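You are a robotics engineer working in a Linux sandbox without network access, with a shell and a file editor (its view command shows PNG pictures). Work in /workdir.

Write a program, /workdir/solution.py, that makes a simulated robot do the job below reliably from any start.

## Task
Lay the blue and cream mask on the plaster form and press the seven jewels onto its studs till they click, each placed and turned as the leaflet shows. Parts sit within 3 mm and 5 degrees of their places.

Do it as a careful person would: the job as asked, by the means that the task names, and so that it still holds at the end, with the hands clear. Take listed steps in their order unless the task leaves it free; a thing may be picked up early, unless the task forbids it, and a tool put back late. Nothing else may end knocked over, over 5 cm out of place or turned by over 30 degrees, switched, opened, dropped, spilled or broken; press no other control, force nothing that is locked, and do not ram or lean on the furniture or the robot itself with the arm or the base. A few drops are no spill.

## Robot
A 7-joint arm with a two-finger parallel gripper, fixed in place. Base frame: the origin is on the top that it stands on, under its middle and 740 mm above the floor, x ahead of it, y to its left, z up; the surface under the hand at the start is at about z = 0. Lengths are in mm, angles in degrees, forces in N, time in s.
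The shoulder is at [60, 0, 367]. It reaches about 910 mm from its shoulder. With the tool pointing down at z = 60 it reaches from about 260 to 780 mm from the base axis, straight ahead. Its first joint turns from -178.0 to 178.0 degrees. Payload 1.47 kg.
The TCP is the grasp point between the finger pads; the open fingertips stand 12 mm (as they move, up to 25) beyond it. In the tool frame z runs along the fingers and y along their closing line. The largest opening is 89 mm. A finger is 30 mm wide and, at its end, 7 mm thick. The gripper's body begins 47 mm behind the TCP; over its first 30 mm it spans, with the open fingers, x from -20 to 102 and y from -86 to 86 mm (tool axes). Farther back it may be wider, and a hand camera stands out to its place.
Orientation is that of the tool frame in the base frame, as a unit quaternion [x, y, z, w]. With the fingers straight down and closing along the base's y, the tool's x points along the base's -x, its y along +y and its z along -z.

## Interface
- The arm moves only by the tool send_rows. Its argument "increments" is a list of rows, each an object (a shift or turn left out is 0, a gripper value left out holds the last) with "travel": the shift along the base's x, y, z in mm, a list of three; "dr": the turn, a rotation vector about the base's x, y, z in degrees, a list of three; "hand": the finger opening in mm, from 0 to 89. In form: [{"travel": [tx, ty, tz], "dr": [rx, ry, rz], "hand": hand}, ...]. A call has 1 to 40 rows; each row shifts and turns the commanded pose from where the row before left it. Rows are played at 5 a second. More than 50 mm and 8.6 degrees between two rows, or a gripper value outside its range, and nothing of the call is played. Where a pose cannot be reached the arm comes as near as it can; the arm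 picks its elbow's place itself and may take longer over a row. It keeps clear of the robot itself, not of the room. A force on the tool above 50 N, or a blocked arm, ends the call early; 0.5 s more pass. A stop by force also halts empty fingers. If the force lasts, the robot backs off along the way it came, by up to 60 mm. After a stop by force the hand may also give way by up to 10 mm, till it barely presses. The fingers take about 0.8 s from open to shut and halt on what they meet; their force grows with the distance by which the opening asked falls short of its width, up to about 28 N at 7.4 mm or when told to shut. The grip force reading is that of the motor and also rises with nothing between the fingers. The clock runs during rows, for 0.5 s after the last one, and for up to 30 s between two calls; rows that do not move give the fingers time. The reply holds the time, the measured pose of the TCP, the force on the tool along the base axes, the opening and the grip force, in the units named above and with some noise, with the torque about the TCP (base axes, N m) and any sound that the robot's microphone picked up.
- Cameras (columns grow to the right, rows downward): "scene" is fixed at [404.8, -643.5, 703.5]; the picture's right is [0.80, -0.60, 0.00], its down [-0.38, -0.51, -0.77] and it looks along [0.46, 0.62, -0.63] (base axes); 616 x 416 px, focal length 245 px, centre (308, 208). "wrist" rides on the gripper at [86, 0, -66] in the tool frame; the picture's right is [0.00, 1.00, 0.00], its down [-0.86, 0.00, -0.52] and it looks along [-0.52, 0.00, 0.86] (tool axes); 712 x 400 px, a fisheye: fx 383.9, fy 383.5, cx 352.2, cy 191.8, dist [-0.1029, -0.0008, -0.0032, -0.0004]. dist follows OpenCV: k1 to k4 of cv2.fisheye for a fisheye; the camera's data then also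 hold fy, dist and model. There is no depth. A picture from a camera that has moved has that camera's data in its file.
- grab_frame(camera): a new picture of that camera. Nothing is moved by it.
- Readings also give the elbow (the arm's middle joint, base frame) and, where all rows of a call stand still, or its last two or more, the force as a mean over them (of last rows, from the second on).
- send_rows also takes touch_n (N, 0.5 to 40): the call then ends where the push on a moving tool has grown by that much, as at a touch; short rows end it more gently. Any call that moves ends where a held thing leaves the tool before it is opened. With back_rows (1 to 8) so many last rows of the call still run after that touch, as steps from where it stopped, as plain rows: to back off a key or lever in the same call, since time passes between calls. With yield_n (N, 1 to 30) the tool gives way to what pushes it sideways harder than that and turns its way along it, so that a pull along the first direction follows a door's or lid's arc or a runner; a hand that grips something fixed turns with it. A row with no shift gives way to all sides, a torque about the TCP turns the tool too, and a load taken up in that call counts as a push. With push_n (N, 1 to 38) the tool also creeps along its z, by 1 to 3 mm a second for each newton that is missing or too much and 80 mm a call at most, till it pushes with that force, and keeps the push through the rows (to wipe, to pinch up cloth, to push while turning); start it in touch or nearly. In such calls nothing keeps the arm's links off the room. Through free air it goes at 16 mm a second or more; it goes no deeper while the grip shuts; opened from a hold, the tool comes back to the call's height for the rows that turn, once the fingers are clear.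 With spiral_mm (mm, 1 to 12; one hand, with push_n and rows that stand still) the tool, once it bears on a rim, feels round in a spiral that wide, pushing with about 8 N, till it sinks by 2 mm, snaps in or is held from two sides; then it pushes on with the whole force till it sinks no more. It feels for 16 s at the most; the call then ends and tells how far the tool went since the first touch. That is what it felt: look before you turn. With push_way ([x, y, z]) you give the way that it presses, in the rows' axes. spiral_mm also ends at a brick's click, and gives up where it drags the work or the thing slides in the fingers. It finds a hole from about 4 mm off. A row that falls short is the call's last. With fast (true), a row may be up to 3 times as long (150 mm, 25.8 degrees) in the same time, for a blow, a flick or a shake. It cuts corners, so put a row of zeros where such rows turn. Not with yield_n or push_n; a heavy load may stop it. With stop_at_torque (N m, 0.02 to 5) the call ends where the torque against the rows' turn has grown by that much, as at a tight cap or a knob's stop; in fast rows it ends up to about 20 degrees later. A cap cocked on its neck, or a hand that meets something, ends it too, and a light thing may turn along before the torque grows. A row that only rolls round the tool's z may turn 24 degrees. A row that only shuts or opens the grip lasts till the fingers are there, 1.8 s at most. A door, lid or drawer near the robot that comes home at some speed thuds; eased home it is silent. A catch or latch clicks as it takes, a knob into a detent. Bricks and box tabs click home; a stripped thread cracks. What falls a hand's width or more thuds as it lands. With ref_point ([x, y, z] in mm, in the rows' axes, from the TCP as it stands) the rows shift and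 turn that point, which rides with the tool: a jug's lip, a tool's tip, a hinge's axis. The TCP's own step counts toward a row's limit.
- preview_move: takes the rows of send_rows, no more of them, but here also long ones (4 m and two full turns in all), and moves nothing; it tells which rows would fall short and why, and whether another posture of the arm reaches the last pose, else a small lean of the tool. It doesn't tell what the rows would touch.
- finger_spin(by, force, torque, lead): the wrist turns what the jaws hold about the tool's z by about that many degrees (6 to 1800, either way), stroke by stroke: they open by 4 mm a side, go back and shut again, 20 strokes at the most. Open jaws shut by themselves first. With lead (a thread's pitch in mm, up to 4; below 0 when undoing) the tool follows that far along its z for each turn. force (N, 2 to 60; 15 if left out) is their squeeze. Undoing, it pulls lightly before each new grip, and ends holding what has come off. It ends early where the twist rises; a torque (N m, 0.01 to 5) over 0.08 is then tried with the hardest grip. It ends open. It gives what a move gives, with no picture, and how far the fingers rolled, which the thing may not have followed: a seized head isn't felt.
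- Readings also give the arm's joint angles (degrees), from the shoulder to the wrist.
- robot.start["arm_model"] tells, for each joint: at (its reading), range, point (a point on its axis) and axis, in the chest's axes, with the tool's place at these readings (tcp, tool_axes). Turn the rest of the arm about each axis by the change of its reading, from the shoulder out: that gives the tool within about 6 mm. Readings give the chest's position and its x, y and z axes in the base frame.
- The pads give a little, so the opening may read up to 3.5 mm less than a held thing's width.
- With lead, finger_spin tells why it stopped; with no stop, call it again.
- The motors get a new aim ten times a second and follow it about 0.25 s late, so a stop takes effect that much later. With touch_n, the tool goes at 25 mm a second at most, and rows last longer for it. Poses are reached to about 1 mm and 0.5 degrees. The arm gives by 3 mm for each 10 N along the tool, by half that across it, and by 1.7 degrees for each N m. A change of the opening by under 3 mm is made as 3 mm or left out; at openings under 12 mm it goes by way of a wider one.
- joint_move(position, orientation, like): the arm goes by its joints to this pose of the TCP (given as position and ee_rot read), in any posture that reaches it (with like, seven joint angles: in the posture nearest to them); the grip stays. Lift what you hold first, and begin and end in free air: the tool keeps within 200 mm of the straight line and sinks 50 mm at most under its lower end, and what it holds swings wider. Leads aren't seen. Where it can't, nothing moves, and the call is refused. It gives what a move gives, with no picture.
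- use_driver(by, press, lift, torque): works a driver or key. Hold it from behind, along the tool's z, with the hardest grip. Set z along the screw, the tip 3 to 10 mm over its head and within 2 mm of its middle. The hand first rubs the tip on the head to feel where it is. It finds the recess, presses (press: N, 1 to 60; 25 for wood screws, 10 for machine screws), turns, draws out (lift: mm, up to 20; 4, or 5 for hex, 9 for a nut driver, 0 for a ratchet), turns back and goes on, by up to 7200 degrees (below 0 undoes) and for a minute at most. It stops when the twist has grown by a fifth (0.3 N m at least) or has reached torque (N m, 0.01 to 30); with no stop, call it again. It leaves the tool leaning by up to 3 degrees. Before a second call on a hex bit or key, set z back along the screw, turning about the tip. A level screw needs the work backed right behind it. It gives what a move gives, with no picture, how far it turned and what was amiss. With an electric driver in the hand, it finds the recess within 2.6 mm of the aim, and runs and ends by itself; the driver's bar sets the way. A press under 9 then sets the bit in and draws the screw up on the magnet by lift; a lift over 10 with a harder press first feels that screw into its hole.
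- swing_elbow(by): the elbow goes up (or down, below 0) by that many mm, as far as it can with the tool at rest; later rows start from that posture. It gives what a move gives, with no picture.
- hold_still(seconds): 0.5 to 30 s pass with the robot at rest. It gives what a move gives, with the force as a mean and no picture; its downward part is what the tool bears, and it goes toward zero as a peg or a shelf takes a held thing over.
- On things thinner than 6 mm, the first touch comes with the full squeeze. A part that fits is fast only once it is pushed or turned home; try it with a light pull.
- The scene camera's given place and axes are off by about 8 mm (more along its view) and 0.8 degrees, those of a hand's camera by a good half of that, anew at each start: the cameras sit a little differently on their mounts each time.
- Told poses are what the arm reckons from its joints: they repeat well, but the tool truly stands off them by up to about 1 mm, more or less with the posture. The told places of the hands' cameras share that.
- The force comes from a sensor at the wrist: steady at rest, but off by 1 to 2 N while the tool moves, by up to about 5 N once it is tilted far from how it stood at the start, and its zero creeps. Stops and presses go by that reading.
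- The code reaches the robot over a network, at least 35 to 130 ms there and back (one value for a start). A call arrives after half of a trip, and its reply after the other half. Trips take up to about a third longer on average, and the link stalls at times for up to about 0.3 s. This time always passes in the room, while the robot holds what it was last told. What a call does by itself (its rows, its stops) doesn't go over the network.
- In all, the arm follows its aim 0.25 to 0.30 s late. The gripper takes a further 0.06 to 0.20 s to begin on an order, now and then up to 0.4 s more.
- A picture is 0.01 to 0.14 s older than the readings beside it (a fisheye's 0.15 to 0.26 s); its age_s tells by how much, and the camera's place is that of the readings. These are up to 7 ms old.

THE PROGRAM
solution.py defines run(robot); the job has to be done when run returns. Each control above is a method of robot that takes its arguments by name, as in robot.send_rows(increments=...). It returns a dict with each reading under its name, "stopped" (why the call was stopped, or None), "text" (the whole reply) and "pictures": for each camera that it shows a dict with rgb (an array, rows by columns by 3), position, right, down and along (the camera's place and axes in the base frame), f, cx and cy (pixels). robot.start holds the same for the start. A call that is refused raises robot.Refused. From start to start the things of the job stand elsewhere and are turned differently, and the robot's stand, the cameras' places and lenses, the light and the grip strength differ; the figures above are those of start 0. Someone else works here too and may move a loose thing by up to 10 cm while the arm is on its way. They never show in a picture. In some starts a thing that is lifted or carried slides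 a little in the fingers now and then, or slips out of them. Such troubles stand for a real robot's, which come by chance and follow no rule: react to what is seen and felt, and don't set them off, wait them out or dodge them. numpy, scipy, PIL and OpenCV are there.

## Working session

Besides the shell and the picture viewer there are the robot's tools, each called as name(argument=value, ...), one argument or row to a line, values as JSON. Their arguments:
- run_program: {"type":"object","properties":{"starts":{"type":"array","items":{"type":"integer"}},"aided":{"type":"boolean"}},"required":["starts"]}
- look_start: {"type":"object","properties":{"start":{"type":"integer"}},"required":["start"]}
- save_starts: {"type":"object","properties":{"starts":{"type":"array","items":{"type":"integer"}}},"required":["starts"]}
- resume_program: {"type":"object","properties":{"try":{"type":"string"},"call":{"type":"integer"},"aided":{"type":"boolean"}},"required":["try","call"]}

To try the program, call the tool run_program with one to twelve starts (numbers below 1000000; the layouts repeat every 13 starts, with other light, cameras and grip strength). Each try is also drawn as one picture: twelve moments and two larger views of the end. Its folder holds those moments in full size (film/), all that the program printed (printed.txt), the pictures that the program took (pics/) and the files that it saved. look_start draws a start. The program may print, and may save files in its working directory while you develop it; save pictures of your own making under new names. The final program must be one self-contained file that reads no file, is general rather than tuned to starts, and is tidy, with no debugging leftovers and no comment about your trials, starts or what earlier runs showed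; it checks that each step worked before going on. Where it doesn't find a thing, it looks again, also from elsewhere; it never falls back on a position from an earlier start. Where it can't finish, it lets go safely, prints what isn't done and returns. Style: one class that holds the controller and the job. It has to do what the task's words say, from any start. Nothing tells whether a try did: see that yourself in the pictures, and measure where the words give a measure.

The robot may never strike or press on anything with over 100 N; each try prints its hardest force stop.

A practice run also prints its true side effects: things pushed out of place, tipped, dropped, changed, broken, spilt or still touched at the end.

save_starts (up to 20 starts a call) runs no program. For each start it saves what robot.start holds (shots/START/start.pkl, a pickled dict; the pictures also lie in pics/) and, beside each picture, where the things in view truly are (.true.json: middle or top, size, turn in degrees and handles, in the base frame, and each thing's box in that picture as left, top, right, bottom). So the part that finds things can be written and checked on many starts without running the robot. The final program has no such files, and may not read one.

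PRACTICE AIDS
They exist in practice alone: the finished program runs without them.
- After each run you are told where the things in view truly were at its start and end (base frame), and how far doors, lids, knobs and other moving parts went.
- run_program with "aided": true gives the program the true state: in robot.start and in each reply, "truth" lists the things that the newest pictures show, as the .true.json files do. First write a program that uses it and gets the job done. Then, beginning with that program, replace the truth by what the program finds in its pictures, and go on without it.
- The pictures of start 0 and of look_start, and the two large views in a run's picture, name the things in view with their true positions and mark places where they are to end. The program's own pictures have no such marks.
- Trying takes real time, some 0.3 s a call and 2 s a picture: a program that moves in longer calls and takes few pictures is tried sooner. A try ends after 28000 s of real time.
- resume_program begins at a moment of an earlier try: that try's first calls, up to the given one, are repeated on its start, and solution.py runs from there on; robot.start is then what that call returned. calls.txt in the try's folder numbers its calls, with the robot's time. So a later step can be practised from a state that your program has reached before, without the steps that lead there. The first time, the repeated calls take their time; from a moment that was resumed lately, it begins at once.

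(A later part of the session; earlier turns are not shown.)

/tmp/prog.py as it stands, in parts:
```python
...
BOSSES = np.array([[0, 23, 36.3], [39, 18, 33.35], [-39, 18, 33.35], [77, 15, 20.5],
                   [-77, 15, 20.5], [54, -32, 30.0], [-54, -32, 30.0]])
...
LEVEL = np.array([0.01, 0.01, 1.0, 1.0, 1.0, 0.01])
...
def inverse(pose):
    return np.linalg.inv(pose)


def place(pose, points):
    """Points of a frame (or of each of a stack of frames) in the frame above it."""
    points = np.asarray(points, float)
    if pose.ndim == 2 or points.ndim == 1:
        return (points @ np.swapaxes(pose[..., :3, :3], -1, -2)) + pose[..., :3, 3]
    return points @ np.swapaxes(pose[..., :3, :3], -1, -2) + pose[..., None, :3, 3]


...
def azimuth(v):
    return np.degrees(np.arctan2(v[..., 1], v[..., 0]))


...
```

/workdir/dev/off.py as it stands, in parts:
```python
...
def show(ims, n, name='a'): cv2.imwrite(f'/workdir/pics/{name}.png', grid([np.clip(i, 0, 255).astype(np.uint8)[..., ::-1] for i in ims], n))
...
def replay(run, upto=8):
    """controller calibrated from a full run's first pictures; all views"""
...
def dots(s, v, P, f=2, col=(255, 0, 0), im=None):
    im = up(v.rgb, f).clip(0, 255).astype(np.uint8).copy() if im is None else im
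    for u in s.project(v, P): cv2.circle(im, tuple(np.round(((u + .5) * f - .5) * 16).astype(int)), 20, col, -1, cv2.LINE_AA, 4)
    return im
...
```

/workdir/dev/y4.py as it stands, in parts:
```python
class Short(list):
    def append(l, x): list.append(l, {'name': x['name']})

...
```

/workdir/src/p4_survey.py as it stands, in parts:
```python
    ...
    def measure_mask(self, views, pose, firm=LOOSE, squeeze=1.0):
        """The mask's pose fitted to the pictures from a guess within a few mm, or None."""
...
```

```bash
cd /workdir; grep -n "" runs/048_start119/trace.txt | awk -F'[][|]' '$2>=520 && $2<=680' | cut -c1-260; sed -n 600,645p runs/048_start119/calls.txt | cut -c1-260
```

```text
104:[520] press top True t:-7.1 t:-0.4 10:4.0 19:6.0 28:6.7! 19:6.5 10:6.3 3:5.9 -> [-4.7  4.5  5.9] [-0.4 -0.3  0.1]
105:[528|96] straighten 
106:[534|98] find_mask [421.3 173.6  25. ] yaw -146.5 tilt 0.4{blue a [420 173  46] y-146 t0} 0.82
107:[534|98] follow_form rel seat [ 0.1  0.3 -0.7] [0.3 0.1 0.2]
108:[534|98] inspect {0 t0 z60} {-1 t0 z58} {-1 t0 z58} {0 t0 z45} least share 0.58
109:[546|99] take True want 19.0 got 18.9
110:[552|101] measure_mask moved [-0.8 -0.3  0. ] [-0.  -0.  -0.3] 0.66
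111:[552|101] slide 0.0 [-2.9 -0.2 20.9] y177 t0 > [-2.3 -0.  20.6] y177 t0
112:[559] press seat False t:-7.1 t:-2.5 10:-1.8 3:-2.0 -> [ 0.9 -0.4 -2. ] [ 0.1 -0.5 -0. ]
113:[567|102] measure_mask moved [-0.2 -0.3  0.1] [-0.   0.1 -0.1] 0.92
114:[567|102] check_fit NONE
115:[576|105] find_mask [421.2 173.4  25.3] yaw -146.5 tilt 0.3{blue a [420 173  46] y-147 t0} 0.84
116:[576|105] follow_form rel seat [ 0.1  0.1 -0.7] [-0.3 -0.   0.2]
117:[576|105] inspect {1 t0 z60} {0 t0 z58} {-1 t0 z58} {0 t0 z45} least share -0.58
118:[585|108] identify purple [550.1 247.1  10.7] yaw 1.3 tilt 6.7 share 0.71 views 3{purple [549 246  16] y-132 t0}
119:[589|108] straighten 
120:[599|109] take True want 19.0 got 18.9
121:[605|111] measure_mask moved [-1.3 -0.5  0. ] [-0.  -0.  -0.3] 0.69
122:[605|111] slide 0.3 [-2.4 -0.2 19.8] y-156 t0 > [-2.3 -0.1 19.8] y-157 t1
123:[612] press seat False t:-7.6 t:-2.8 10:-2.2 3:-2.2 -> [ 0.4 -0.2 -2.2] [-0.2 -0.3 -0. ]
124:[620|112] measure_mask moved [-0.5 -0.1  0.1] [-0.   0.1 -0.3] 0.91
125:[620|112] check_fit misfit 4: 6.2/0.0 {0 t29 z41}
126:[626|113] measure_mask moved [-0.6 -0.6  0. ] [-0.   0.  -0.5] 0.89
127:[635|113] play stopped: stopped in row 3: the force on the tool passed its limit at 88 N (the readings are from after the stop); the commanded pose is now the measured one
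128:[639] press top False t:-6.3 t:-1.5 10:0.1 19:8.6 28:14.4 38:26.1 28:33.3 19:33.6 10:34.1 3:33.9 -> [32.4  3.  33.9] [ 0.2 -1.   0.2]
129:[652|116] find_mask [421.2 173.4  25.4] yaw -146.7 tilt 0.4{blue a [420 173  46] y-147 t0} 0.94
130:[652|116] follow_form rel seat [-0.2  0.3 -0.8] [-0.4 -0.   0. ]
131:[652|116] inspect {1 t0 z60} {0 t0 z58} {-1 t0 z58} {0 t0 z45} least share -0.47
132:[663|119] straighten 
133:[666|120] identify purple [530.2 227.7  10.6] yaw -4.3 tilt 7.2 share 0.75 views 3{purple [530 227  16] y-113 t0}
134:[678|121] take True want 19.0 got 18.9
147:   let go at tilt, fall, off (74, -1.6, 3.0) [631.2 159.4  15.1] yaw -177.9 tilt 73.9 hand 62
600 974.9 s hold_still
601 975.0 s grab_frame
602 976.6 s send_rows
603 978.4 s send_rows
604 979.4 s hold_still
605 979.5 s grab_frame
606 980.9 s send_rows
607 981.7 s send_rows
608 982.5 s send_rows
609 983.2 s send_rows
610 985.7 s send_rows
611 987.9 s send_rows
612 989.5 s send_rows
613 990.4 s send_rows
614 991.5 s hold_still
615 992.9 s send_rows
616 994.5 s send_rows
617 995.5 s hold_still
618 997.6 s send_rows
619 998.7 s hold_still
620 998.8 s grab_frame
621 1000.2 s send_rows
622 1001.8 s send_rows
623 1002.8 s hold_still
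624 1005.1 s send_rows
625 1006.1 s hold_still
626 1006.2 s grab_frame
627 1009.3 s send_rows
628 1010.1 s send_rows
629 1010.9 s send_rows
630 1011.6 s send_rows
631 1014.3 s send_rows
632 1016.5 s send_rows
633 1018.6 s send_rows
634 1020.8 s send_rows
635 1021.9 s send_rows
636 1023.5 s send_rows
637 1025.1 s send_rows
638 1026.7 s send_rows
639 1028.2 s send_rows
640 1029.8 s send_rows
641 1030.6 s send_rows
642 1032.2 s send_rows
643 1033.2 s hold_still
644 1035.7 s send_rows
645 1036.8 s hold_still
```

```bash
cd /workdir; cat dev/off.py; cat dev/tools.py | head -220
```

```text
"""offline: load the program's parts with a fake robot"""
import pickle, glob, json, numpy as np, cv2
np.set_printoptions(suppress=True, linewidth=190, precision=2)
src = ''.join(open(f).read() for f in sorted(glob.glob('/workdir/src/p*.py'))) + open('/workdir/dev/tools.py').read()
open('/tmp/prog.py', 'w').write(src)
import sys; sys.path.insert(0, '/tmp')
from prog import *
from dev.u import grid, up, load
TR = json.load(open('/workdir/dev/truth.json'))
def fake(n=0):
    return Dev(SimpleNamespace(start=pickle.load(open(f'/workdir/shots/{n}/start.pkl', 'rb'))))
RUNS = ['016_start13', '016_start1', '015_start2', '016_start16', '016_start17', '016_start18', '016_start6', '016_start7', '015_start8', '016_start22', '016_start23', '015_start24', '016_start12']
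def data(run, mount=True):
    """(controller, list of views with .name/.truth); board, white and the cached mount are set"""
    import os
    n = int(run.split('start')[1]); s = fake(n % 13); s.log = None; L = load(run); V = []
    f = f'/workdir/dev/cache/{run}.pkl'; C = pickle.load(open(f, 'rb')) if os.path.exists(f) else {}
    if mount and 'mount' in C: s.mount, s.calibrated = C['mount'], True
    for l in L:
        s.tool, s.opening = l['tool'], l['opening']; v = s.view_of(l['pic']); v.name = l['name']; v.truth = l['truth']; V.append(v)
    s.overview = [v for v in V if v.name == 'over'][-3:]
    if 'white' in C:
        s.white, s.board = C['white'], C['board']
        if mount:
            for k in ('form', 'mask', 'leaflet'): setattr(s, k, C.get(k))
    else:
        s.place_board(s.overview); cache(run, white=s.white, board=s.board)
    s.T = TR[str(n % 13)]
    return s, V
def cache(run, **k):
    import os
    os.makedirs('/workdir/dev/cache', exist_ok=True); f = f'/workdir/dev/cache/{run}.pkl'
    C = pickle.load(open(f, 'rb')) if os.path.exists(f) else {}; C.update(k); pickle.dump(C, open(f, 'wb'))
def tpose(t): return frame(turn(Z, t['yaw']), [*t['centre'][:2], t['foot_top_z'][0]])
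def show(ims, n, name='a'): cv2.imwrite(f'/workdir/pics/{name}.png', grid([np.clip(i, 0, 255).astype(np.uint8)[..., ::-1] for i in ims], n))
PAL = dict(board=(60, 90, 90), pale=(230, 230, 230), wood=(150, 120, 110), blue=(0, 60, 255), gold=(255, 255, 0), orange=(255, 120, 0), red=(255, 0, 0), green=(0, 200, 0), purple=(170, 0, 255))
def paint(s, v): return sum(s.colour(v, k)[..., None] * np.float32(c) for k, c in PAL.items())
def overlay(s, v, k, p, h=40, f=3, img=None):
    u = s.project(v, place(p, JEWEL_MIDDLE)); u = np.round(u)
    im = up(cv2.getRectSubPix(np.float32(v.rgb if img is None else img), (2 * h + 1, 2 * h + 1), tuple(map(float, u))), f).clip(0, 255).astype(np.uint8).copy()
    e = outline(k); eye = place(inverse(p), s.eye(v))
    def px(P): return np.round(((s.project(v, place(p, P)) - u + h + .5) * f - .5) * 16).astype(np.int32)
    C = jewel_corners(k)
    cv2.polylines(im, [cv2.convexHull(px(C))], True, (255, 255, 255), 1, cv2.LINE_AA, 4)
    cv2.polylines(im, [cv2.convexHull(px(C[C[:, 2] >= STONE_RINGS[0][1]]))], True, (0, 255, 255), 1, cv2.LINE_AA, 4)
    return im
def replay(run, upto=8):
    """controller calibrated from a full run's first pictures; all views"""
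    n = int(run.split('start')[1]); s = fake(n % 13); s.log = None; L = load(run); V = []
    if 'camera' not in L[0].get('state', {}):
        for l in L[:4]:
            s.tool, s.opening = l['tool'], l['opening']; V.append(s.view_of(l['pic']))
        s.calibrate(V)
    def get(i):
        l = L[i]; s.tool, s.opening = l['tool'], l['opening']
        for k, x in l.get('state', {}).items():
            if k != 'mount': setattr(s, k, x)
        v = s.view_of(l['pic']); v.truth = l['truth']; v.name = l['name']; return v
    return s, get, L
def dots(s, v, P, f=2, col=(255, 0, 0), im=None):
    im = up(v.rgb, f).clip(0, 255).astype(np.uint8).copy() if im is None else im
    for u in s.project(v, P): cv2.circle(im, tuple(np.round(((u + .5) * f - .5) * 16).astype(int)), 20, col, -1, cv2.LINE_AA, 4)
    return im
def from_files(s, run, upto, count, opening=28.0):
    """views rebuilt from the pictures that the tool saved, the last ones before a call"""
    from PIL import Image
    F = sorted(glob.glob(f'/workdir/runs/{run}/pics/*_wrist.json'), key=lambda f: int(f.split('/')[-1].split('_')[0]))
    F = [f for f in F if int(f.split('/')[-1].split('_')[0]) <= upto][-count:]; V = []
    for f in F:
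        d = json.load(open(f)); d['rgb'] = np.array(Image.open(f[:-4] + 'png').convert('RGB'))
        cam = frame(np.transpose([d['right'], d['down'], d['along']]), d['position'])
        s.tool = cam @ inverse(frame(np.transpose([Y, np.cross(SIGHT, Y), SIGHT]), LENS)); s.opening = opening
        V.append(s.view_of(d))
    return V
def each_case(cases):
    run = None
    for c in cases:
        if c['run'] != run:
            run = c['run']; s, get, L = replay('023_start8' if run == '026_start8' else run)
            nums = sorted(int(f.split('/')[-1].split('_')[0]) for f in glob.glob(f'/workdir/runs/{run}/pics/*_wrist.json'))
        if run == '026_start8':
            get(29); V = from_files(s, run, nums[c['n']], c['views'])
        else:
            V = [get(i) for i in range(c['n'] - c['views'], c['n'])]
        yield c, s, V


import pickle, json, time
from copy import deepcopy
np.set_printoptions(suppress=True, linewidth=170, precision=2)


class Dev(MaskJeweller):
    def __init__(s, robot):
        s.log = []; s.known = {}; s.tag = ''; s.things = []
        super().__init__(robot)

    def note(s, reply):
        if reply.get('truth'): s.learn(reply['truth'])
        return super().note(reply)

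    def learn(s, truth):
        things = truth['things'] if isinstance(truth, dict) else truth
        s.things = things

    def shot(s, name):
        s.note(s.robot.hold_still(seconds=0.5))
        o = s.robot.grab_frame(camera='wrist')
        if o.get('truth'): s.learn(o['truth'])
        s.log.append(dict(name=name, pic=o['pictures']['wrist'], truth=o.get('truth'), tool=s.tool, opening=s.opening))

    def view_of(s, shot):
        if s.log is not None:
            s.log.append(dict(name=s.tag, pic=shot, tool=s.tool, opening=s.opening, truth=s.things, t=s.reply['time'], joints=s.joints, state=deepcopy({k: getattr(s, k) for k in ('camera', 'calibrated', 'white', 'board', 'form', 'mask', 'leaflet', 'loose', 'set')})))
        return super().view_of(shot)

    def find(s, word):
        return [t for t in s.things if word in t['name']]

    def say(s, tag):
        r = s.reply
        print(tag, 't', r['time'], 'pos', r['position'], 'F', r['contact_force'], 'T', r['ft_torque'], 'w', r['gripper_width'], r['gripper_force'],
              'stop', r['stopped'], {k: v for k, v in r.items() if 'sound' in k or 'hear' in k})

    def view(s, target, heading, dip, dist):
        R = hand_turn(heading, dip)
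        return frame(R, np.asarray(target, float) - R @ (LENS + SIGHT * dist))

    def save(s):
        pickle.dump(s.log, open('log.pkl', 'wb'))

    def load_truth(s, T):
        for t in T:
            if 'board' in t['name']: s.board = frame(turn(Z, t['yaw']), [*t['centre'][:2], 0])
            if 'leaflet' in t['name']: s.leaflet = SimpleNamespace(pose=frame(turn(Z, t['yaw']), [*t['centre'][:2], 0]) @ frame(origin=[0, -96, 0]), half=210)
            if 'form' in t['name']: s.form = frame(turn(Z, t['yaw']), [*t['centre'][:2], 9.3])
            if 'mask' in t['name']: s.mask = frame(turn(Z, t['yaw']), [*t['centre'][:2], 9.3])
            if t['name'].endswith('jewel'):
                k = t['name'].split()[0]; p = frame(turn(Z, t['yaw']), [*t['centre'][:2], t['foot_top_z'][0] + .3])
                if k == 'red': p = p @ frame(np.eye(3), [0, -4.5, 0])
                s.loose.append(SimpleNamespace(kind=k, pose=p, doubt=1, tilt=t['tilt']))
```

```bash
cd /workdir; cat src/p3*.py src/p6*.py
```

```text
    # ------------------------------------------------------------------ the hand camera

    def snap(self):
        self.note(self.robot.hold_still(seconds=0.5))
        return self.view_of(self.robot.grab_frame(camera="wrist")["pictures"]["wrist"])

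    def view_of(self, shot):
        """A picture with its camera, and the pixels that are neither lens rim nor hand."""
        view = SimpleNamespace(
            rgb=shot["rgb"].astype(np.float32), tool=self.tool, colours={}, dist=np.array(shot["dist"]),
            focus=np.array([shot["f"], shot["fy"]]), centre=np.array([shot["cx"], shot["cy"]]))
        view.light = (view.rgb / 255) ** 2.2
        rows, columns = np.indices(view.rgb.shape[:2])
        view.seen = (np.hypot(columns - view.centre[0], rows - view.centre[1]) < 0.86 * shot["f"]).astype(np.float32)
        view.seen[[0, -1]] = 0
        points = hand_shape(self.opening)[0]
        for side in (1, -1):
            finger = points[(side * points[:, 1] > 0) & (points[:, 2] > -45)]
            hull = cv2.convexHull(self.project(view, place(self.tool, finger)).astype(np.int32))
            cv2.fillConvexPoly(view.seen, hull, 0)
            cv2.polylines(view.seen, [hull], True, 0, 8 if self.calibrated else 50)
        return view

    def colour(self, view, name):
        """How much each pixel has that colour, from 0 to 1."""
        if name not in view.colours:
            level = cv2.GaussianBlur(view.rgb, (0, 0), 0.6) * np.float32(100 * np.exp(BOARD_TINT) / self.white)
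            log = np.log(level + 6)
            spot = np.clip((log[..., [0, 2]] - log[..., 1:2] + 2) * 50, 0, 200)
            lit = np.clip((level.max(-1) - 14) / 12, 0, 1)
            view.colours[name] = cv2.remap(self.chart[name], np.ascontiguousarray(spot), None, cv2.INTER_LINEAR) * lit
        return view.colours[name]

    def eye(self, view):
        return (view.tool @ self.camera)[:3, 3]

    def project(self, view, points):
        local = place(inverse(view.tool @ self.camera), points)
        aside = np.hypot(local[..., 0], local[..., 1]) + 1e-9
        angle = np.minimum(np.arctan2(aside, local[..., 2]), 1.4)
        bent = angle * np.polyval([*view.dist[::-1], 1], angle ** 2)
        return view.centre + view.focus * local[..., :2] * (bent / aside)[..., None]

    def visible(self, view, points):
        """Which points are in the picture, hidden neither by the hand nor by the robot's stand."""
        clear, sight = sample(view.seen, self.project(view, points)) > 0.99, self.eye(view) - points
        for level in np.linspace(STAND_PLATE[0][2], STAND_PLATE[1][2], 3):
            crossing = points + sight * np.clip((level - points[..., 2:]) / sight[..., 2:], 0, 1)
            clear &= box_distance(crossing, *STAND_PLATE) > 6
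        return clear

    def covered(self, view, bodies):
        """1 at the pixels that any of the convex bodies covers, each given by its corners."""
        image = np.zeros_like(view.seen)
        for corners in bodies:
            cv2.fillConvexPoly(image, cv2.convexHull(self.project(view, corners).round().astype(np.int32)), 1)
        return image

    def from_above(self, views, images, points, shown=repeat(True)):
        """What the images show at the points, the nearest and steepest views first; 0 where unseen."""
        total, weights = 0, 0.002
        for view, image, clear in zip(views, images, shown):
            sight = self.eye(view) - points
            weight = (clear & self.visible(view, points)) * (300 * sight[..., 2] / (sight ** 2).sum(-1)) ** 3
            total, weights = total + sample(image, self.project(view, points)) * weight, weights + weight
        return np.float32(total / weights)

    def layer(self, views, name, points):
        """1 where the points have that colour, -1 where they have another, 0 where unseen."""
        return self.from_above(views, [2 * self.colour(view, name) - 1 for view in views], points)

    def trace(self, view, image, points, onward, contrast, reach):
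        """The nearest strong edges across the model's: their pixels, normals and strength."""
        pixels = self.project(view, points)
        along = unit(self.project(view, points + 0.1 * unit(onward)) - pixels)
        normal, blur = along[:, ::-1] * [1, -1], max(0.7, reach / 8)
        steps = np.arange(-reach - 3, reach + 3.1, 0.5)
        line = pixels[:, None] + steps[:, None] * normal[:, None]
        profile = np.atleast_3d(np.mean([sample(image, line + side * along[:, None]) for side in (-1, 0, 1)], 0))
        slope = 5 * blur * ndimage.gaussian_filter1d(profile, 2 * blur, axis=1, order=1, mode="nearest")
        rise = np.linalg.norm(slope, axis=-1) if contrast is None else np.einsum("nsc,nc->ns", slope, contrast)
        rise = rise / np.sqrt(profile.mean((1, 2))[:, None] + 0.02)
        best = np.argmax((rise * np.exp(-0.5 * (steps / reach) ** 2))[:, 3:-3], 1) + 3
        best += np.argmax(np.take_along_axis(rise, best[:, None] + np.arange(-2, 3), 1), 1) - 2
        before, peak, after = np.take_along_axis(rise, best[:, None] + np.arange(-1, 2), 1).T
        offset = steps[best] + 0.25 * np.clip((after - before) / (2 * peak - before - after + 1e-9), -2, 2)
        return pixels + offset[:, None] * normal, normal, peak * (peak >= np.maximum(before, after))

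    def fit(self, views, pose, edges, reaches, firm=LOOSE, colour=None):
        """Fit a model's edges to the pictures. Gives the pose and the share of edges that agree."""
        def misses(step):
            moved = nudged(pose, step)
            return np.concatenate([((self.project(view, place(moved, local)) - pixels) * normal).sum(1)
                                   for view, local, pixels, normal in marks])

        def softened(step, scale):
            miss = misses(step)
            return np.r_[np.sign(miss) * scale * np.sqrt(np.log1p((miss / scale) ** 2)), step * firm]

        step = np.zeros(6)
        for reach in reaches:
            moved, marks, expected = nudged(pose, step), [], 0
            for view in views:
                local, onward, contrast = edges(place(inverse(moved), self.eye(view)))
                points, image = place(moved, local), view.light
                if colour:
                    image, contrast = self.colour(view, colour), -np.ones((len(local), 1))
                pixels, normal, strength = self.trace(view, image, points, onward @ moved[:3, :3].T, contrast, reach)
                shown = self.visible(view, points)
                keep = shown & (strength > (0.3 if colour else 0.05))
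                marks.append((view, local[keep], pixels[keep], normal[keep]))
                expected += shown.sum()
            step = least_squares(softened, step, args=(max(0.5, reach / 4),), max_nfev=12).x
        return nudged(pose, step), np.sum(np.abs(misses(step)) < 1) / max(expected, 40)

    def calibrate(self, views):
        """Find how the camera sits on the hand from the open fingers, which stand still in all the pictures."""
        blend = copy(views[-1])
        blend.light, blend.seen = np.mean([view.light for view in views], 0), np.ones_like(blend.seen)
        fits = [self.fit([blend], blend.tool, finger_edges, (reach, 20, 12, 8, 4, 2, 2), 10 * LOOSE)
                for reach in (20, 40, 60)]
        hand, agreement = max(fits, key=lambda fit: fit[1])
        if agreement > 0.85:
            self.camera, self.calibrated = inverse(hand) @ blend.tool @ self.camera, True

    def viewpoints(self, target, distance, width):
        """Workable tool poses that show the target from that far, and how much of it each shows."""
        side, slant = lattice(np.arange(-150, 151, 30), (-35, -18, 0, 18, 35)).T
        rotation = hand_turn(azimuth(target - SHOULDER) + side, slant - 31.15)
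        poses = frame(rotation, target - rotation @ (LENS + distance * SIGHT))
        poses = poses[self.workable(poses, self.opening, 14) & (self.room_with_load(poses) >= 14)]
        ends = target + width * np.array([0 * X, X, -X, Y, -Y])[:, None]
        sight = place(poses, LENS)[:, None, None] - ends
        lines = ends + unit(sight) * np.linspace(50, distance, 10)[:, None]
        return poses, (self.distance(lines).min(-1) > 0).mean(-1)

    def look(self, target, distance, width=10, others=()):
        """A picture of the target: from above, or from as unlike the other views as may be."""
        for farther in (1, 1.3, 1.7):
            poses, shown = self.viewpoints(target, distance * farther, width)
            if not np.any(shown > 0.5):
                continue
            sights = poses[:, :3, :3] @ SIGHT
            swing = np.linalg.norm(turn_vector(poses[:, :3, :3] @ self.tool[:3, :3].T), axis=1)
            merit = -np.degrees(np.arccos(np.clip(-sights[:, 2], -1, 1)))
            if others:
                merit = np.min([60 * np.linalg.norm(sights - other.tool[:3, :3] @ SIGHT, axis=1)
                                + 12 * np.linalg.norm(poses[:, :3, 1] - other.tool[:3, 1], axis=1)
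                                for other in others], 0)
            flatness = np.maximum(145 - tilt_of(poses), 0)
            if self.travel(poses[np.argsort(0.12 * swing + 0.8 * flatness - merit - 200 * shown)][:6]) is not None:
                return self.snap()
        return None

    def views_of(self, target, distance, width, count, views=()):
        views = list(views)
        for _ in range(count - len(views)):
            view = self.look(target, distance, width, views)
            views += [view] if view is not None else []
        return views

    # ------------------------------------------------------------------ taking and leaving

    def back_off(self, way=HOVER):
        """Draw the hand back along its fingers."""
        self.glide(self.tool @ frame(origin=-way * Z), 10.0)

    def hover(self, grasp, opening):
        """Stand off a grasp with the fingers at that opening; false if that place was not reached."""
        self.spread(min(opening, self.opening))
        if self.travel(grasp @ frame(origin=-HOVER * Z), HOVER * grasp[:3, 2], 90) is None:
            return False
        if abs(opening - self.opening) > 2:
            self.grip(opening)
        return True

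    def holds(self, hold):
        return hold.least < self.opening < hold.most

    def bring(self, hold, goals, drop):
        """Carry what is held to that far above one of the goals; gives the goal, or None if it is not there."""
        over = self.travel(shifted(goals, drop * Z), -drop * Z) if self.holds(hold) else None
        return shifted(over, -drop * Z) if over is not None and self.holds(hold) else None

    def take(self, grasp, hold):
        """Go in to a grasp and shut; true if a thing of the right width is held."""
        self.glide(grasp @ frame(origin=-22 * Z), 10.0)
        if self.glide(grasp, 4.0, touch_n=7):
            self.settle_at(grasp)
        elif gap_between(self.tool, grasp)[0] < 2.5:
            self.back_off(1.0)
        if gap_between(self.tool, grasp)[0] < 3.5:
            self.grip(hold.shut)
            if self.holds(hold):
                return True
            self.grip(hold.wide)
        self.back_off()
        return False

    def release(self, opening):
        self.grip(opening)
        self.load = None
        self.back_off()

    # ------------------------------------------------------------------ the mask

    def mask_seat(self):
        return self.form @ frame(origin=MASK_SEAT)

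    def mask_lies_home(self):
        return np.linalg.norm(place(self.mask, BOSSES) - place(self.mask_seat(), BOSSES), axis=1).max() < 3.2

    def take_mask(self, grasp, hold):
        """Take the mask by a grasp in its own frame; its pose in the tool's frame, or None."""
        if not self.hover(self.mask @ grasp, hold.wide):
            return None
        seen = self.measure_mask([self.snap()], self.mask, 20 * LEVEL)
        if seen is None or gap_between(seen, self.mask)[0] > 6 or not self.take(seen @ grasp, hold):
            return None
        return inverse(self.tool) @ seen

    def mask_within_reach(self, grasps, hold, spare=2.0):
        return self.room_to_reach(grasps, (hold.wide, hold.width), spare, ["mask"]) > 0

    def letting_go_heights(self, cheeks):
        """For each grasp, the least height over the mask's seat where the hand has room; 0 if none."""
        heights = np.arange(1.0, 15.0)
        ends = (self.mask_seat() @ frame(origin=heights[:, None] * Z))[:, None] @ cheeks
        free = self.mask_within_reach(ends.reshape(-1, 4, 4), CHEEK_HOLD, 1.5).reshape(len(heights), -1)
        return heights[free.argmax(0)] * free.any(0)

    def towing_tracks(self, cheeks):
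        """Runs of mask poses, the shortest first, that slide it to where a cheek can be gripped and level it."""
        corners, body, flat = mask_corners(), mask_skin(6.0)[0], levelled(self.mask, self.mask[2, 3])
        tilt = turn_vector(flat[:3, :3] @ self.mask[:3, :3].T)
        for span, bearing in lattice(np.arange(0, 181, 15), np.arange(0, 360, 20)):
            shifts = np.linspace(0, span, 7)[:, None] * (turn(Z, bearing) @ X)
            sliding = shifted(self.mask, shifts)
            sink = self.height_over_floor(place(flat, corners) + shifts[-1])
            levelling = nudged(sliding[-1], np.outer(np.linspace(0.25, 1, 4), np.r_[0, 0, -sink, tilt]))
            track = np.vstack([sliding, levelling])
            points = place(track, np.vstack([corners, body]))
            heights = self.height_over_floor(place(sliding, corners))
            room = self.distance(np.maximum(points, [-np.inf, -np.inf, BOARD_TOP + 5]), ["mask"]).min(1)
            if (room.min() >= min(room[0] - 1, 2) and room[-1] >= 2 and heights.min() > min(heights[0], 0) - 3
                    and self.mask_within_reach(track[-1] @ cheeks, CHEEK_HOLD, 8.0).any()):
                yield track

    def settling_track(self):
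        """Mask poses that draw a mask perched on the form over its seat, and then down onto it."""
        seat = self.mask_seat()
        off = inverse(seat) @ self.mask
        over = frame(turn(Z, -azimuth(off[:3, 0])) @ off[:3, :3], (off[2, 3] + 1) * Z)
        return np.array([self.mask, seat @ over, seat])

    def tow_mask(self, tracks, skip):
        """Draw the mask along one of the tracks by a bare stud; false if there is no way."""
        studs = stud_grasps([boss for boss in range(len(BOSSES)) if boss not in self.set])
        studs = studs[self.mask_within_reach(self.mask @ studs, STUD_HOLD, 1.0)]
        for track in tracks if len(studs) else ():
            free = studs[[self.mask_within_reach(track @ stud, STUD_HOLD, 1.0).all() for stud in studs]]
            if len(free):
                start, end = track[0] @ free, track[-1] @ free
                pull = np.abs(np.sum(start[:, :2, 1] * (end - start)[:, :2, 3], 1))
                order = np.argsort(np.abs(free[:, 0, 3]) / 200 - pull / (pull.max() + 0.1))
                held = self.take_mask(free[order[2 * skip % len(free)]], STUD_HOLD)
                if held is not None:
                    self.play(self.rows_through(track[1:] @ inverse(held), 4.0, 3.0), touch_n=8)
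                    self.mask = self.tool @ held
                    self.release(STUD_HOLD.wide)
                return True
        return False

    def carry_mask(self, grasp, height):
        """Take the mask and let it go that high over its seat; put it back if the form has gone."""
        held, form_is_there = self.take_mask(grasp, CHEEK_HOLD), True
        if held is None:
            return
        lay, self.mask, self.load = self.tool, None, place(held, mask_corners())
        self.glide(shifted(self.tool, 25 * Z), 6.0)
        over = shifted(self.mask_seat(), 26 * Z)
        arrived = self.bring(CHEEK_HOLD, self.mask_seat() @ inverse(held), 26) is not None
        if arrived:
            view = self.snap()
            seen = self.measure_mask([view], self.tool @ held, np.full(6, 0.5), min(self.opening / CHEEK_FREE, 1))
            held = held if seen is None else inverse(self.tool) @ seen
            form_is_there = self.fit([view], self.form, form_edges, (8, 4, 2), 20 * LEVEL)[1] > 0.25
        if arrived and form_is_there:
            self.glide(over @ inverse(held), 5.0)
            self.settle_at(over @ inverse(held))
            self.glide(self.mask_seat() @ frame(origin=height * Z) @ inverse(held), 3.0, touch_n=5)
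        elif self.bring(CHEEK_HOLD, lay, 25) is not None:
            self.glide(lay, 4.0, touch_n=5)
        self.mask = self.tool @ held if self.holds(CHEEK_HOLD) else levelled(self.tool @ held, BOARD_TOP + MASK_SEAT[2])
        self.release(CHEEK_HOLD.wide)
        if gap_between(self.mask, self.mask_seat())[0] < 20:
            self.mask = self.mask_seat()
        if not form_is_there:
            self.find_form()

    def move_mask(self, skip):
        """Bring the mask to the form by a cheek; if no cheek can be gripped, tow it home or clear."""
        cheeks = cheek_grasps()
        heights = self.letting_go_heights(cheeks)
        usable = np.flatnonzero((heights > 0) & self.mask_within_reach(self.mask @ cheeks, CHEEK_HOLD))
        if len(usable):
            self.carry_mask(cheeks[usable[skip % len(usable)]], heights[usable[skip % len(usable)]])
            return
        perched = np.all(np.less(gap_between(self.mask, self.mask_seat()), 25))
        if not self.tow_mask([self.settling_track()] if perched else self.towing_tracks(cheeks[heights > 0]), skip):
            raise RuntimeError("the mask cannot be reached")

    def follow_form(self, views):
        """Measure the form anew in pictures of the mask that lies on it."""
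        fits = [self.fit(views, guess, form_edges, (8, 4, 2, 2), LEVEL)
                for guess in (self.mask @ frame(origin=-MASK_SEAT), self.form)]
        pose, agreement = max(fits, key=lambda fit: fit[1])
        if agreement > 0.5:
            self.form = pose

    def lay_mask(self):
        """See to it that the mask lies home on the form; gives the pictures that show it there."""
        for attempt in range(10):
            views = self.find_mask()
            if self.mask[2, 3] > BOARD_TOP + 6:
                self.follow_form(views)
            self.laid = self.mask_lies_home()
            if self.laid:
                return views
            self.move_mask(attempt // 2)
        raise RuntimeError("the mask does not lie home on the form")
```

```bash
cd /workdir; cat > /tmp/a.py <<'E'
from dev.off import *
s,get,L=replay('048_start119')
ims=[]
for i in (100,101,109,110,111,112):
    v=get(i)
    im=dots(s,v,place(s.mask,np.vstack([BOSSES,BOSSES+[0,0,4.7]])),2)
    ims.append(im[100:800,250:1150])
    print(i,v.name,[(t['name'],t['centre'],t.get('yaw'),t.get('tilt')) for t in v.truth if 'mask' in t['name'] or 'purple' in t['name']], s.mask[:3,3], azimuth(s.mask[:3,0]))
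show(ims,3)
E
dev/py /tmp/a.py; sed -n 60,104p runs/048_start119/trace.txt | cut -c1-200
```

```text
100 find_mask [('blue and cream mask', [420.0, 173.0, 46.0], -146.0, 0), ('purple round jewel', [494.0, 204.0, 68.0], -149.0, 0), ('purple round jewel', [365.0, 118.0, 51.0], -120.0, 0)] [421.3  173.56  24.98] -146.4994745050208
101 find_mask [('blue and cream mask', [420.0, 173.0, 46.0], -147.0, 0), ('purple round jewel', [549.0, 246.0, 16.0], -132.0, 0), ('purple round jewel', [364.0, 118.0, 51.0], -120.0, 0)] [421.3  173.56  24.98] -146.4994745050208
109 find_mask [('blue and cream mask', [420.0, 173.0, 46.0], -147.0, 0), ('purple round jewel', [549.0, 247.0, 16.0], -132.0, 0), ('purple round jewel', [364.0, 118.0, 51.0], -120.0, 0)] [421.18 173.41  25.28] -146.45581671621994
110 find_mask [('blue and cream mask', [420.0, 173.0, 46.0], -147.0, 0), ('purple round jewel', [494.0, 204.0, 67.0], -123.0, 1), ('purple round jewel', [364.0, 118.0, 51.0], -120.0, 0)] [421.18 173.41  25.28] -146.45581671621994
111 find_mask [('blue and cream mask', [421.0, 173.0, 46.0], -147.0, 0), ('purple round jewel', [498.0, 205.0, 53.0], -114.0, 29), ('purple round jewel', [364.0, 118.0, 51.0], -120.0, 0)] [421.18 173.41  25.28] -146.45581671621994
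112 find_mask [('blue and cream mask', [421.0, 173.0, 46.0], -147.0, 0), ('purple round jewel', [498.0, 205.0, 53.0], -114.0, 29), ('purple round jewel', [364.0, 118.0, 51.0], -120.0, 0)] [421.18 173.41  25.28] -146.45581671621994
[270|64] check_fit misfit 0: 0.4/0.8 {1 t0 z62}
[275|65] measure_mask moved [-0.5 -0.3  0.1] [-0.  -0.  -0.1] 0.87
[286] press top True t:-6.9 t:-0.4 10:-0.2 19:0.0 28:1.1! 19:1.0 10:0.9 3:0.5 -> [-0.4  1.4  0.5] [-0.   0.2  0.1]
[298|68] find_mask [420.5 173.8  26. ] yaw -146.8 tilt 0.3{blue a [420 173  46] y-147 t0} 0.90
[298|68] follow_form rel seat [ 0.1  0.3 -0.4] [-0.5  0.1  0. ]
[298|68] inspect {1 t0 z60} least share 0.62
[310|69] take True want 17.0 got 16.8
[316|71] measure_mask moved [-0.2  0.5 -0.1] [ 0.  -0.  -0.1] 0.90
[316|71] slide 0.3 [-0.2  1.  22.4] y-0 t0 > [-1.5  0.2 22.5] y-0 t1
[323] press seat False t:-7.3 t:1.0 10:1.8 3:1.3 -> [-0.8  0.7  1.3] [0.1 0.2 0.1]
[331|72] measure_mask moved [ 0.2  0.6 -0. ] [ 0.  -0.  -0.1] 1.00
[331|72] check_fit misfit 1: 0.1/2.4 {3 t0 z59}
[341|72] take True want 17.0 got 16.8
[350|73] measure_mask moved [ 0.4  0.6 -0. ] [-0.  -0.1  0. ] 1.00
[350|73] check_fit misfit 1: 0.6/2.1 {2 t0 z59}
[360|73] take True want 17.0 got 16.8
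[369|74] measure_mask moved [ 0.6  0.8 -0. ] [-0. -0. -0.] 1.00
[369|74] check_fit misfit 1: 0.6/-0.1 {0 t0 z59}
[374|75] measure_mask moved [-0.4  0.5 -0. ] [ 0.  -0.  -0.2] 0.96
[385] press top True t:-6.8 t:-0.1 10:0.5 19:3.6 28:4.5! 19:4.3 10:4.5 3:3.4 -> [-6.9  5.8  3.4] [ 0.6  0.  -0.2]
[397|78] find_mask [420.7 173.   25.2] yaw -146.8 tilt 0.3{blue a [420 173  46] y-147 t0} 0.92
[397|78] follow_form rel seat [-0.2  0.3 -0.8] [-0.1 -0.   0. ]
[397|78] inspect {1 t0 z60} {0 t0 z58} least share 0.62
[397|78] plan_righting green tilt 35 hand 20 pitch -48
[409|79] take True want 17.0 got 17.3
   let go at tilt, fall, off (0, -0.1, -60.3) [484.9 362.8   9. ] yaw -139.2 tilt 0.3 hand 48
[422|80] straighten 
[431|83] identify green [485.2 364.   10.2] yaw 34.9 tilt 3.4 share 0.85 views 3{green  [485 364  16] y34 t0}
[441|84] take True want 17.0 got 16.8
[447|86] measure_mask moved [-0.6 -0.4  0.1] [-0.   0.1 -0.2] 0.87
[447|86] slide 0.0 [ 0.4  0.2 21.5] y-1 t0 > [ 0.4 -0.  22. ] y-1 t0
[454] press seat True t:-7.1 t:-1.0 10:2.5! 3:2.5 -> [-1.2  0.   2.5] [-0.1  0.4  0.1]
[462|87] measure_mask moved [-0.7 -0.4  0.1] [-0.   0.   0.1] 0.98
[462|87] check_fit misfit 2: 0.0/-1.1 {-1 t0 z58}
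[471|90] find_mask [420.9 173.2  25.5] yaw -146.7 tilt 0.2{blue a [420 173  46] y-147 t0} 0.93
[471|90] follow_form rel seat [ 0.1  0.3 -0.7] [0.2 0.1 0. ]
[471|90] inspect {1 t0 z60} {0 t0 z58} {-1 t0 z58} least share 0.62
[483|91] take True want 19.0 got 18.9
[489|93] measure_mask moved [-0.4  0.3  0. ] [-0.  -0.  -0.1] 0.91
[489|93] slide 0.0 [ 3.1 -0.3 20.3] y-151 t0 > [ 3.2 -0.6 20.3] y-151 t0
[496] press seat False t:-7.3 t:0.5 10:5.2 3:4.6 -> [-3.3  3.6  4.6] [-0.2 -0.1  0.2]
[504|94] measure_mask moved [-0.3  0.7  0. ] [ 0. -0. -0.] 0.92
[504|94] check_fit misfit 3: 0.3/0.0 {0 t0 z46}
[509|95] measure_mask moved [-1.1  0.4  0. ] [-0.  -0.   0.1] 1.00
[520] press top True t:-7.1 t:-0.4 10:4.0 19:6.0 28:6.7! 19:6.5 10:6.3 3:5.9 -> [-4.7  4.5  5.9] [-0.4 -0.3  0.1]
```

View /workdir/pics/a.png

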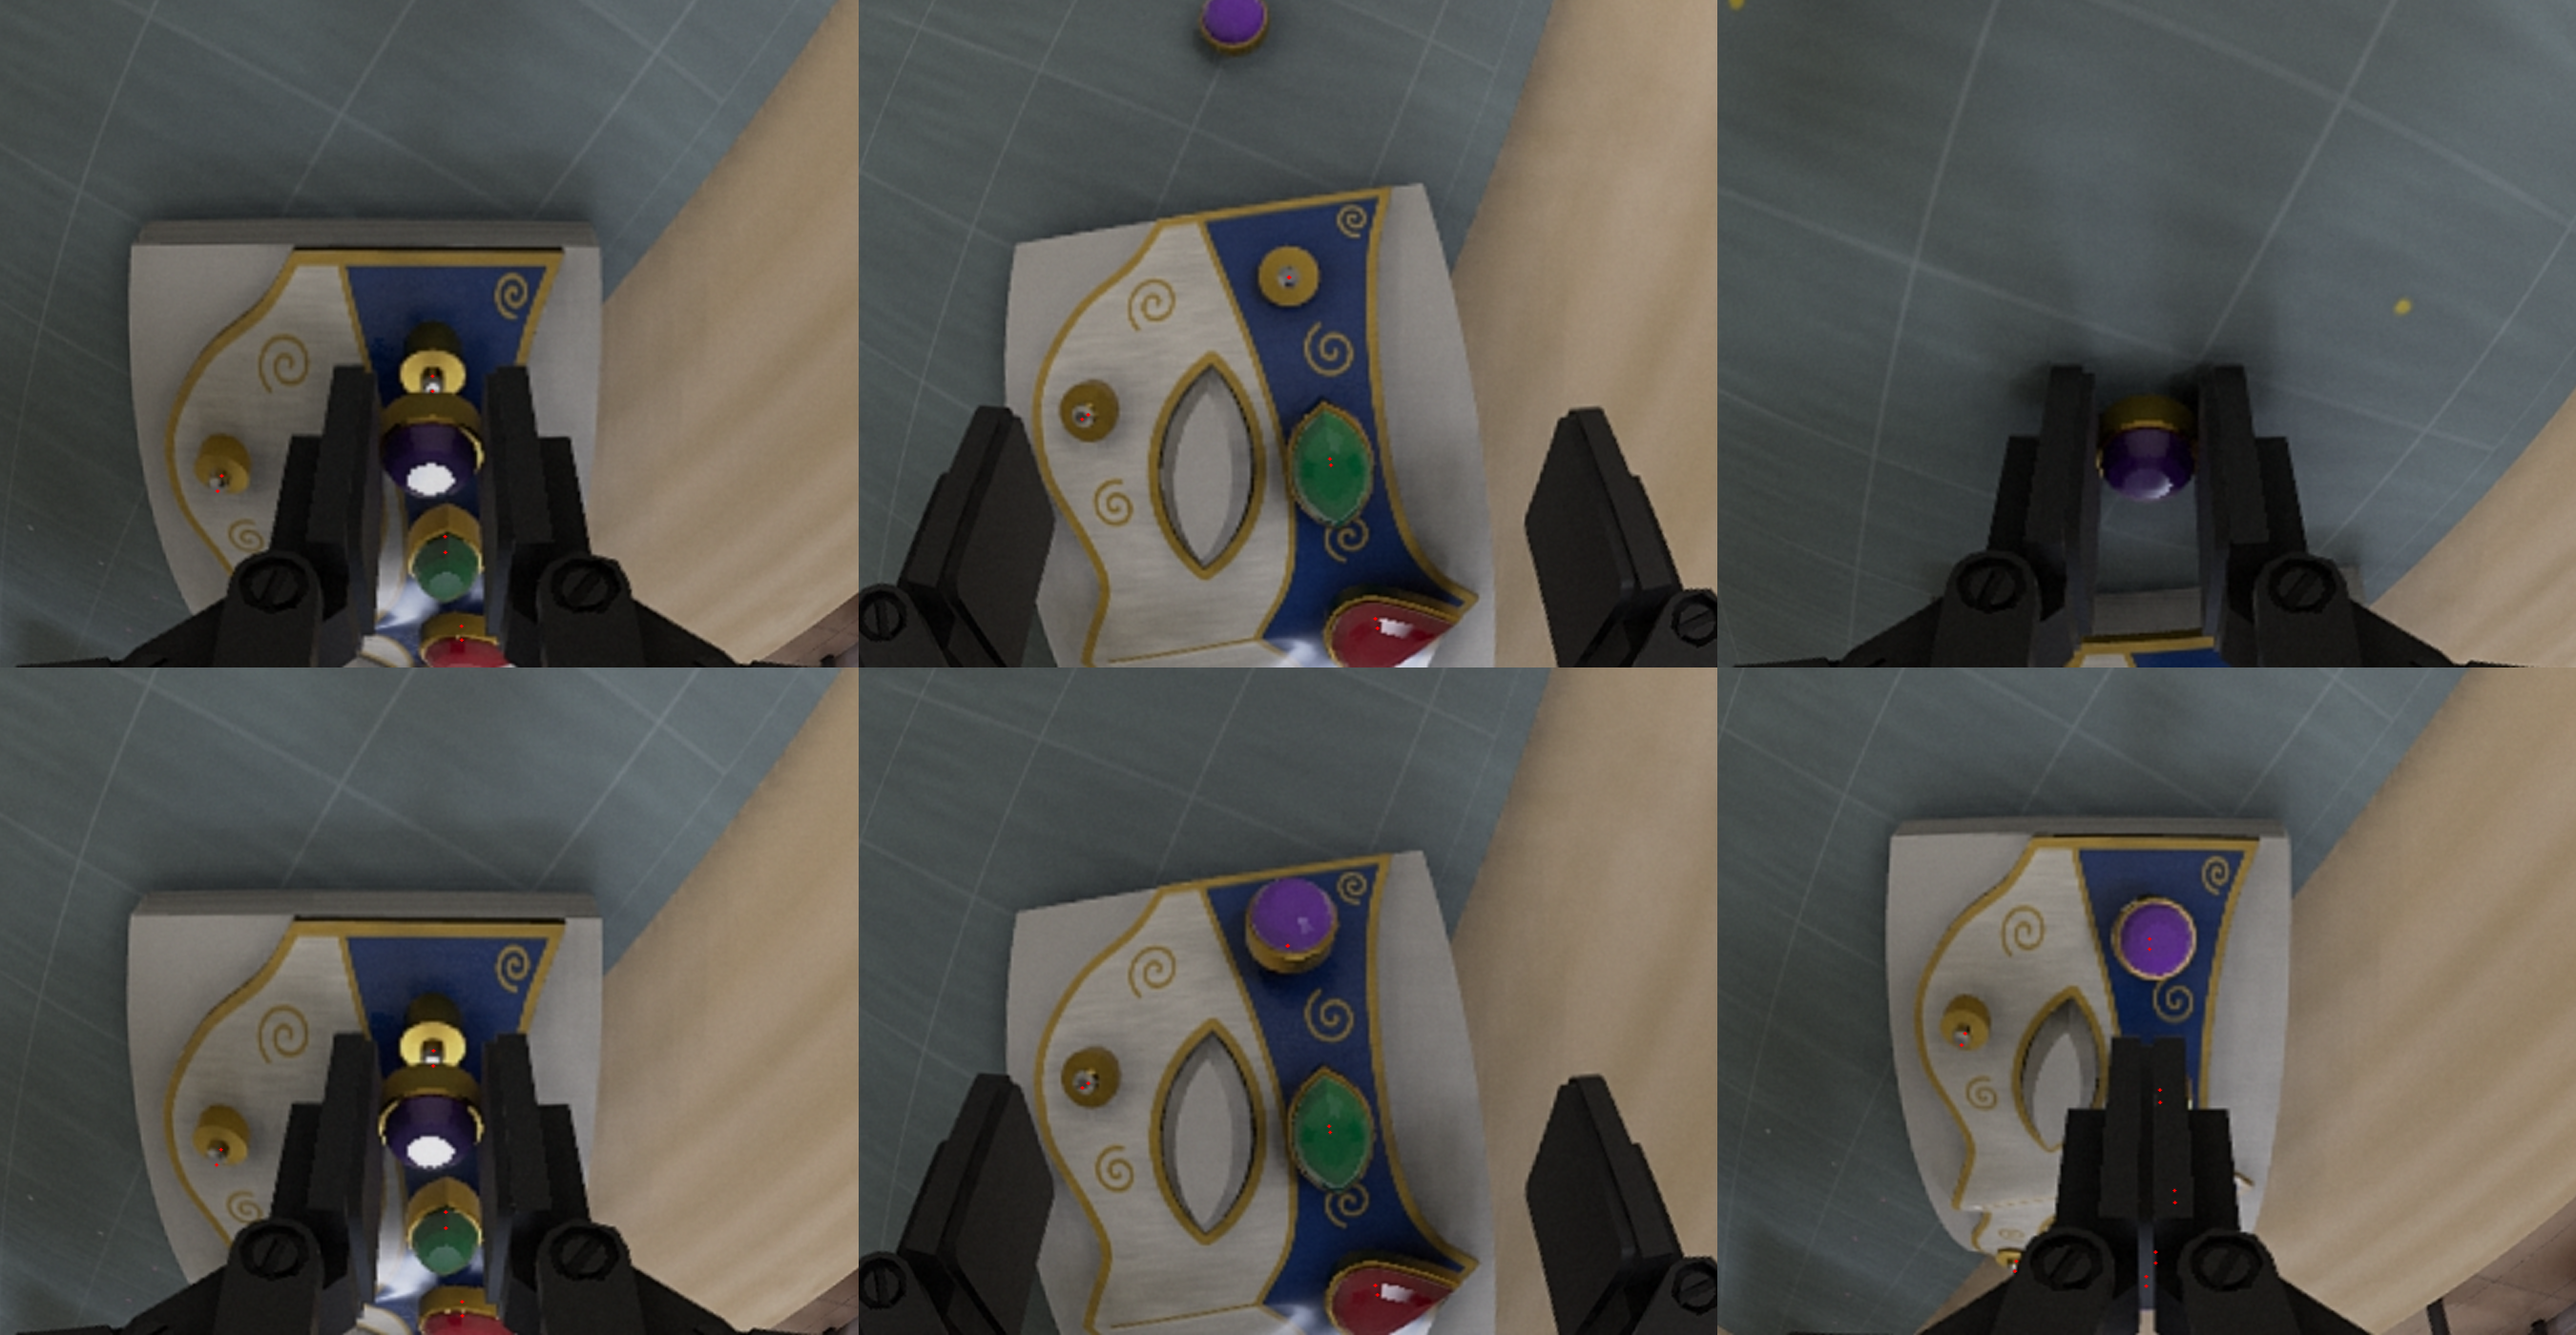

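```bash
cd /workdir; sed -n 134,146p runs/048_start119/trace.txt | cut -c1-200; cat > /tmp/a.py <<'E'
from dev.off import *
s,get,L=replay('048_start119')
for i in (100,101,110,111,122,123,124):
    v=get(i)
    m=s.measure_mask([v],s.mask,20*LEVEL)
    print(i,'tool',v.tool[:3,3],azimuth(v.tool[:3,0]),'open',s.opening,'seat',None if m is None else place(m,BOSSES[4]), 'in tool', None if m is None else place(inverse(v.tool)@m,BOSSES[4]),[(t['centre'],t.get('yaw'),t.get('tilt')) for t in v.truth if 'purple' in t['name']])
E
dev/py /tmp/a.py; grep -n "def measure_mask" -A32 src/p4*.py; grep -h "press seat" runs/04[5-8]*/trace.txt | awk '{print $6, $7,$8}' | sort -t: -k2 -n | head -20
```

```text
[678|121] take True want 19.0 got 18.9
[684|123] measure_mask moved [-1.3 -0.3  0. ] [-0.  -0.  -0.3] 0.70
[684|123] slide 0.0 [-2.3 -0.4 20.9] y-141 t0 > [-1.7  0.2 21. ] y-141 t0
[691] press seat False t:-6.5 t:-2.0 10:-1.8 3:1.1 -> [-1.3 -0.5  1.1] [-0.4 -0.7  0. ]
[699|124] measure_mask moved [-0.4 -0.4  0.1] [-0.   0.1  0.1] 0.92
[699|124] check_fit misfit 4: 0.5/0.0 {0 t0 z46}
[705|125] measure_mask moved [-1.  -0.3  0. ] [-0.   0.  -0.1] 0.87
[714] press top True t:-6.5 t:0.1 10:0.4 19:1.6! 10:1.5 3:1.3 -> [-2.1 -0.7  1.3] [ 0.3 -0.  -0.2]
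[726|128] find_mask [421.4 173.8  24.9] yaw -146.5 tilt 0.7{blue a [420 173  46] y-147 t0} 0.81
[726|128] follow_form rel seat [-0.4  0.2 -1. ] [-1.4 -0.1  0. ]
[726|128] inspect {1 t0 z60} {0 t0 z58} {-1 t0 z58} {0 t0 z45} {0 t0 z45} least share -0.41
[726|128] plan_righting orange tilt 137 hand 9 pitch -136
[738|129] take True want 16.0 got 16.3
100 tool [495.9 205.3  88.6] 33.82653056439923 open 18.9 seat [494.37 203.76  45.99] in tool [-2.19  0.32 42.61] [([494.0, 204.0, 68.0], -149.0, 0), ([365.0, 118.0, 51.0], -120.0, 0)]
101 tool [458.1 186.3  94.8] 25.162488644321634 open 88.8 seat [493.76 203.6   46.15] in tool [ 8.86 -0.4  62.12] [([549.0, 246.0, 16.0], -132.0, 0), ([364.0, 118.0, 51.0], -120.0, 0)]
110 tool [495.9 205.   86.8] 33.824498199234064 open 18.9 seat [494.63 204.11  46.06] in tool [-1.9   0.35 40.72] [([494.0, 204.0, 67.0], -123.0, 1), ([364.0, 118.0, 51.0], -120.0, 0)]
111 tool [458.3 186.1  95.6] 24.88294892713805 open 88.8 seat [494.17 203.26  46.23] in tool [ 8.61 -0.29 62.81] [([498.0, 205.0, 53.0], -114.0, 29), ([364.0, 118.0, 51.0], -120.0, 0)]
122 tool [495.2 204.1  88. ] 33.46444674220397 open 18.9 seat [494.83 203.61  46.34] in tool [-0.74  0.15 41.65] [([494.0, 203.0, 67.0], -108.0, 0), ([364.0, 118.0, 51.0], -120.0, 0)]
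123 tool [457.6 186.6  95.3] 24.840591528914786 open 88.3 seat [493.71 203.69  46.49] in tool [ 9.16  0.   62.4 ] [([493.0, 203.0, 53.0], -109.0, 0), ([364.0, 118.0, 51.0], -120.0, 0)]
124 tool [493.7 202.4 125.1] 33.46485961381874 open 0.0 seat [494.45 203.72  46.42] in tool [ 0.94 -0.98 78.69] [([493.0, 203.0, 53.0], -109.0, 0), ([364.0, 118.0, 51.0], -120.0, 0)]
167:    def measure_mask(self, views, pose, firm=LOOSE, squeeze=1.0):
168-        """The mask's pose fitted to the pictures from a guess within a few mm, or None."""
169-        def edges(eye):
170-            points, onward, contrast = mask_edges(eye)
171-            sights = points[:, None] + unit(eye - points)[:, None] * np.arange(0, 40, 3)[:, None]
172-            bare = np.ones(len(points), bool)
173-            for boss, kind in self.set.items():
174-                bare &= jewel_distance(sights - BOSSES[boss], kind).min(1) > 1.5
175-            return (points + (squeeze - 1) * (points[:, 1:2] - CHEEK[1]) * Y)[bare], onward[bare], contrast[bare]
176-
177-        fits = []
178-        for reaches in ((5,), (20, 12, 8, 5)):
179-            start = self.fit(views, pose, edges, reaches, np.maximum(firm, 2 * LEVEL))[0]
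180-            fits.append(self.fit(views, start, edges, (3, 2), firm))
181-        pose, agreement = max(fits, key=lambda fit: fit[1])
182-        return pose if agreement > 0.45 else None
183-
184-    def survey(self):
185-        """Find the board and the leaflet, and roughly everything that lies there."""
186-        self.spread(WIDE_OPEN)
187-        self.find_board()
188-        self.place_leaflet(self.overview)
189-        self.form, self.mask = self.spot_form(self.overview), self.spot_mask(self.overview)
190-        self.loose = self.spot_jewels(self.overview, self.board, SEARCHED)
191-        self.find_form()
192-
193-    def look_round(self, attempt):
194-        """New pictures of the whole board, from other places at each attempt."""
195-        if attempt == 0:
196-            self.overview = self.cover_board()
197-        else:
198-            side, along = lattice((-1, 1), np.linspace(-360, 360, 3 + attempt)).T
199-            spots = np.c_[side * along, side * (50 + 55 * attempt) - 25 * attempt, 0 * side]
t:-6.6 5:-6.6 10:-6.6
t:-6.6 5:-6.6 10:-6.6
t:-6.5 5:-6.4 10:-6.6
t:-6.4 5:-6.4 10:-6.4
t:-6.3 5:-6.3 10:-6.3
t:-6.1 5:-5.3 10:-3.2
t:-6.0 5:-3.6 10:-3.5
t:-5.8 5:-2.9 10:-2.8
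t:-5.6 5:-3.1 10:-2.9
t:-5.4 5:-3.5 10:-2.9
t:-5.2 5:-2.8 10:-2.8
t:-5.1 5:-2.8 10:-2.7
t:-4.2 5:-4.1 10:-4.1
t:-3.0 5:-0.8 3:-0.7
t:-2.8 10:-2.2 3:-2.2
t:-2.7 5:-2.6 10:-2.5
t:-2.6 10:-2.3 3:-2.4
t:-2.6 10:1.0! 3:0.9
t:-2.6 5:-2.4 10:-2.3
t:-2.5 10:-0.5 3:-0.5
```

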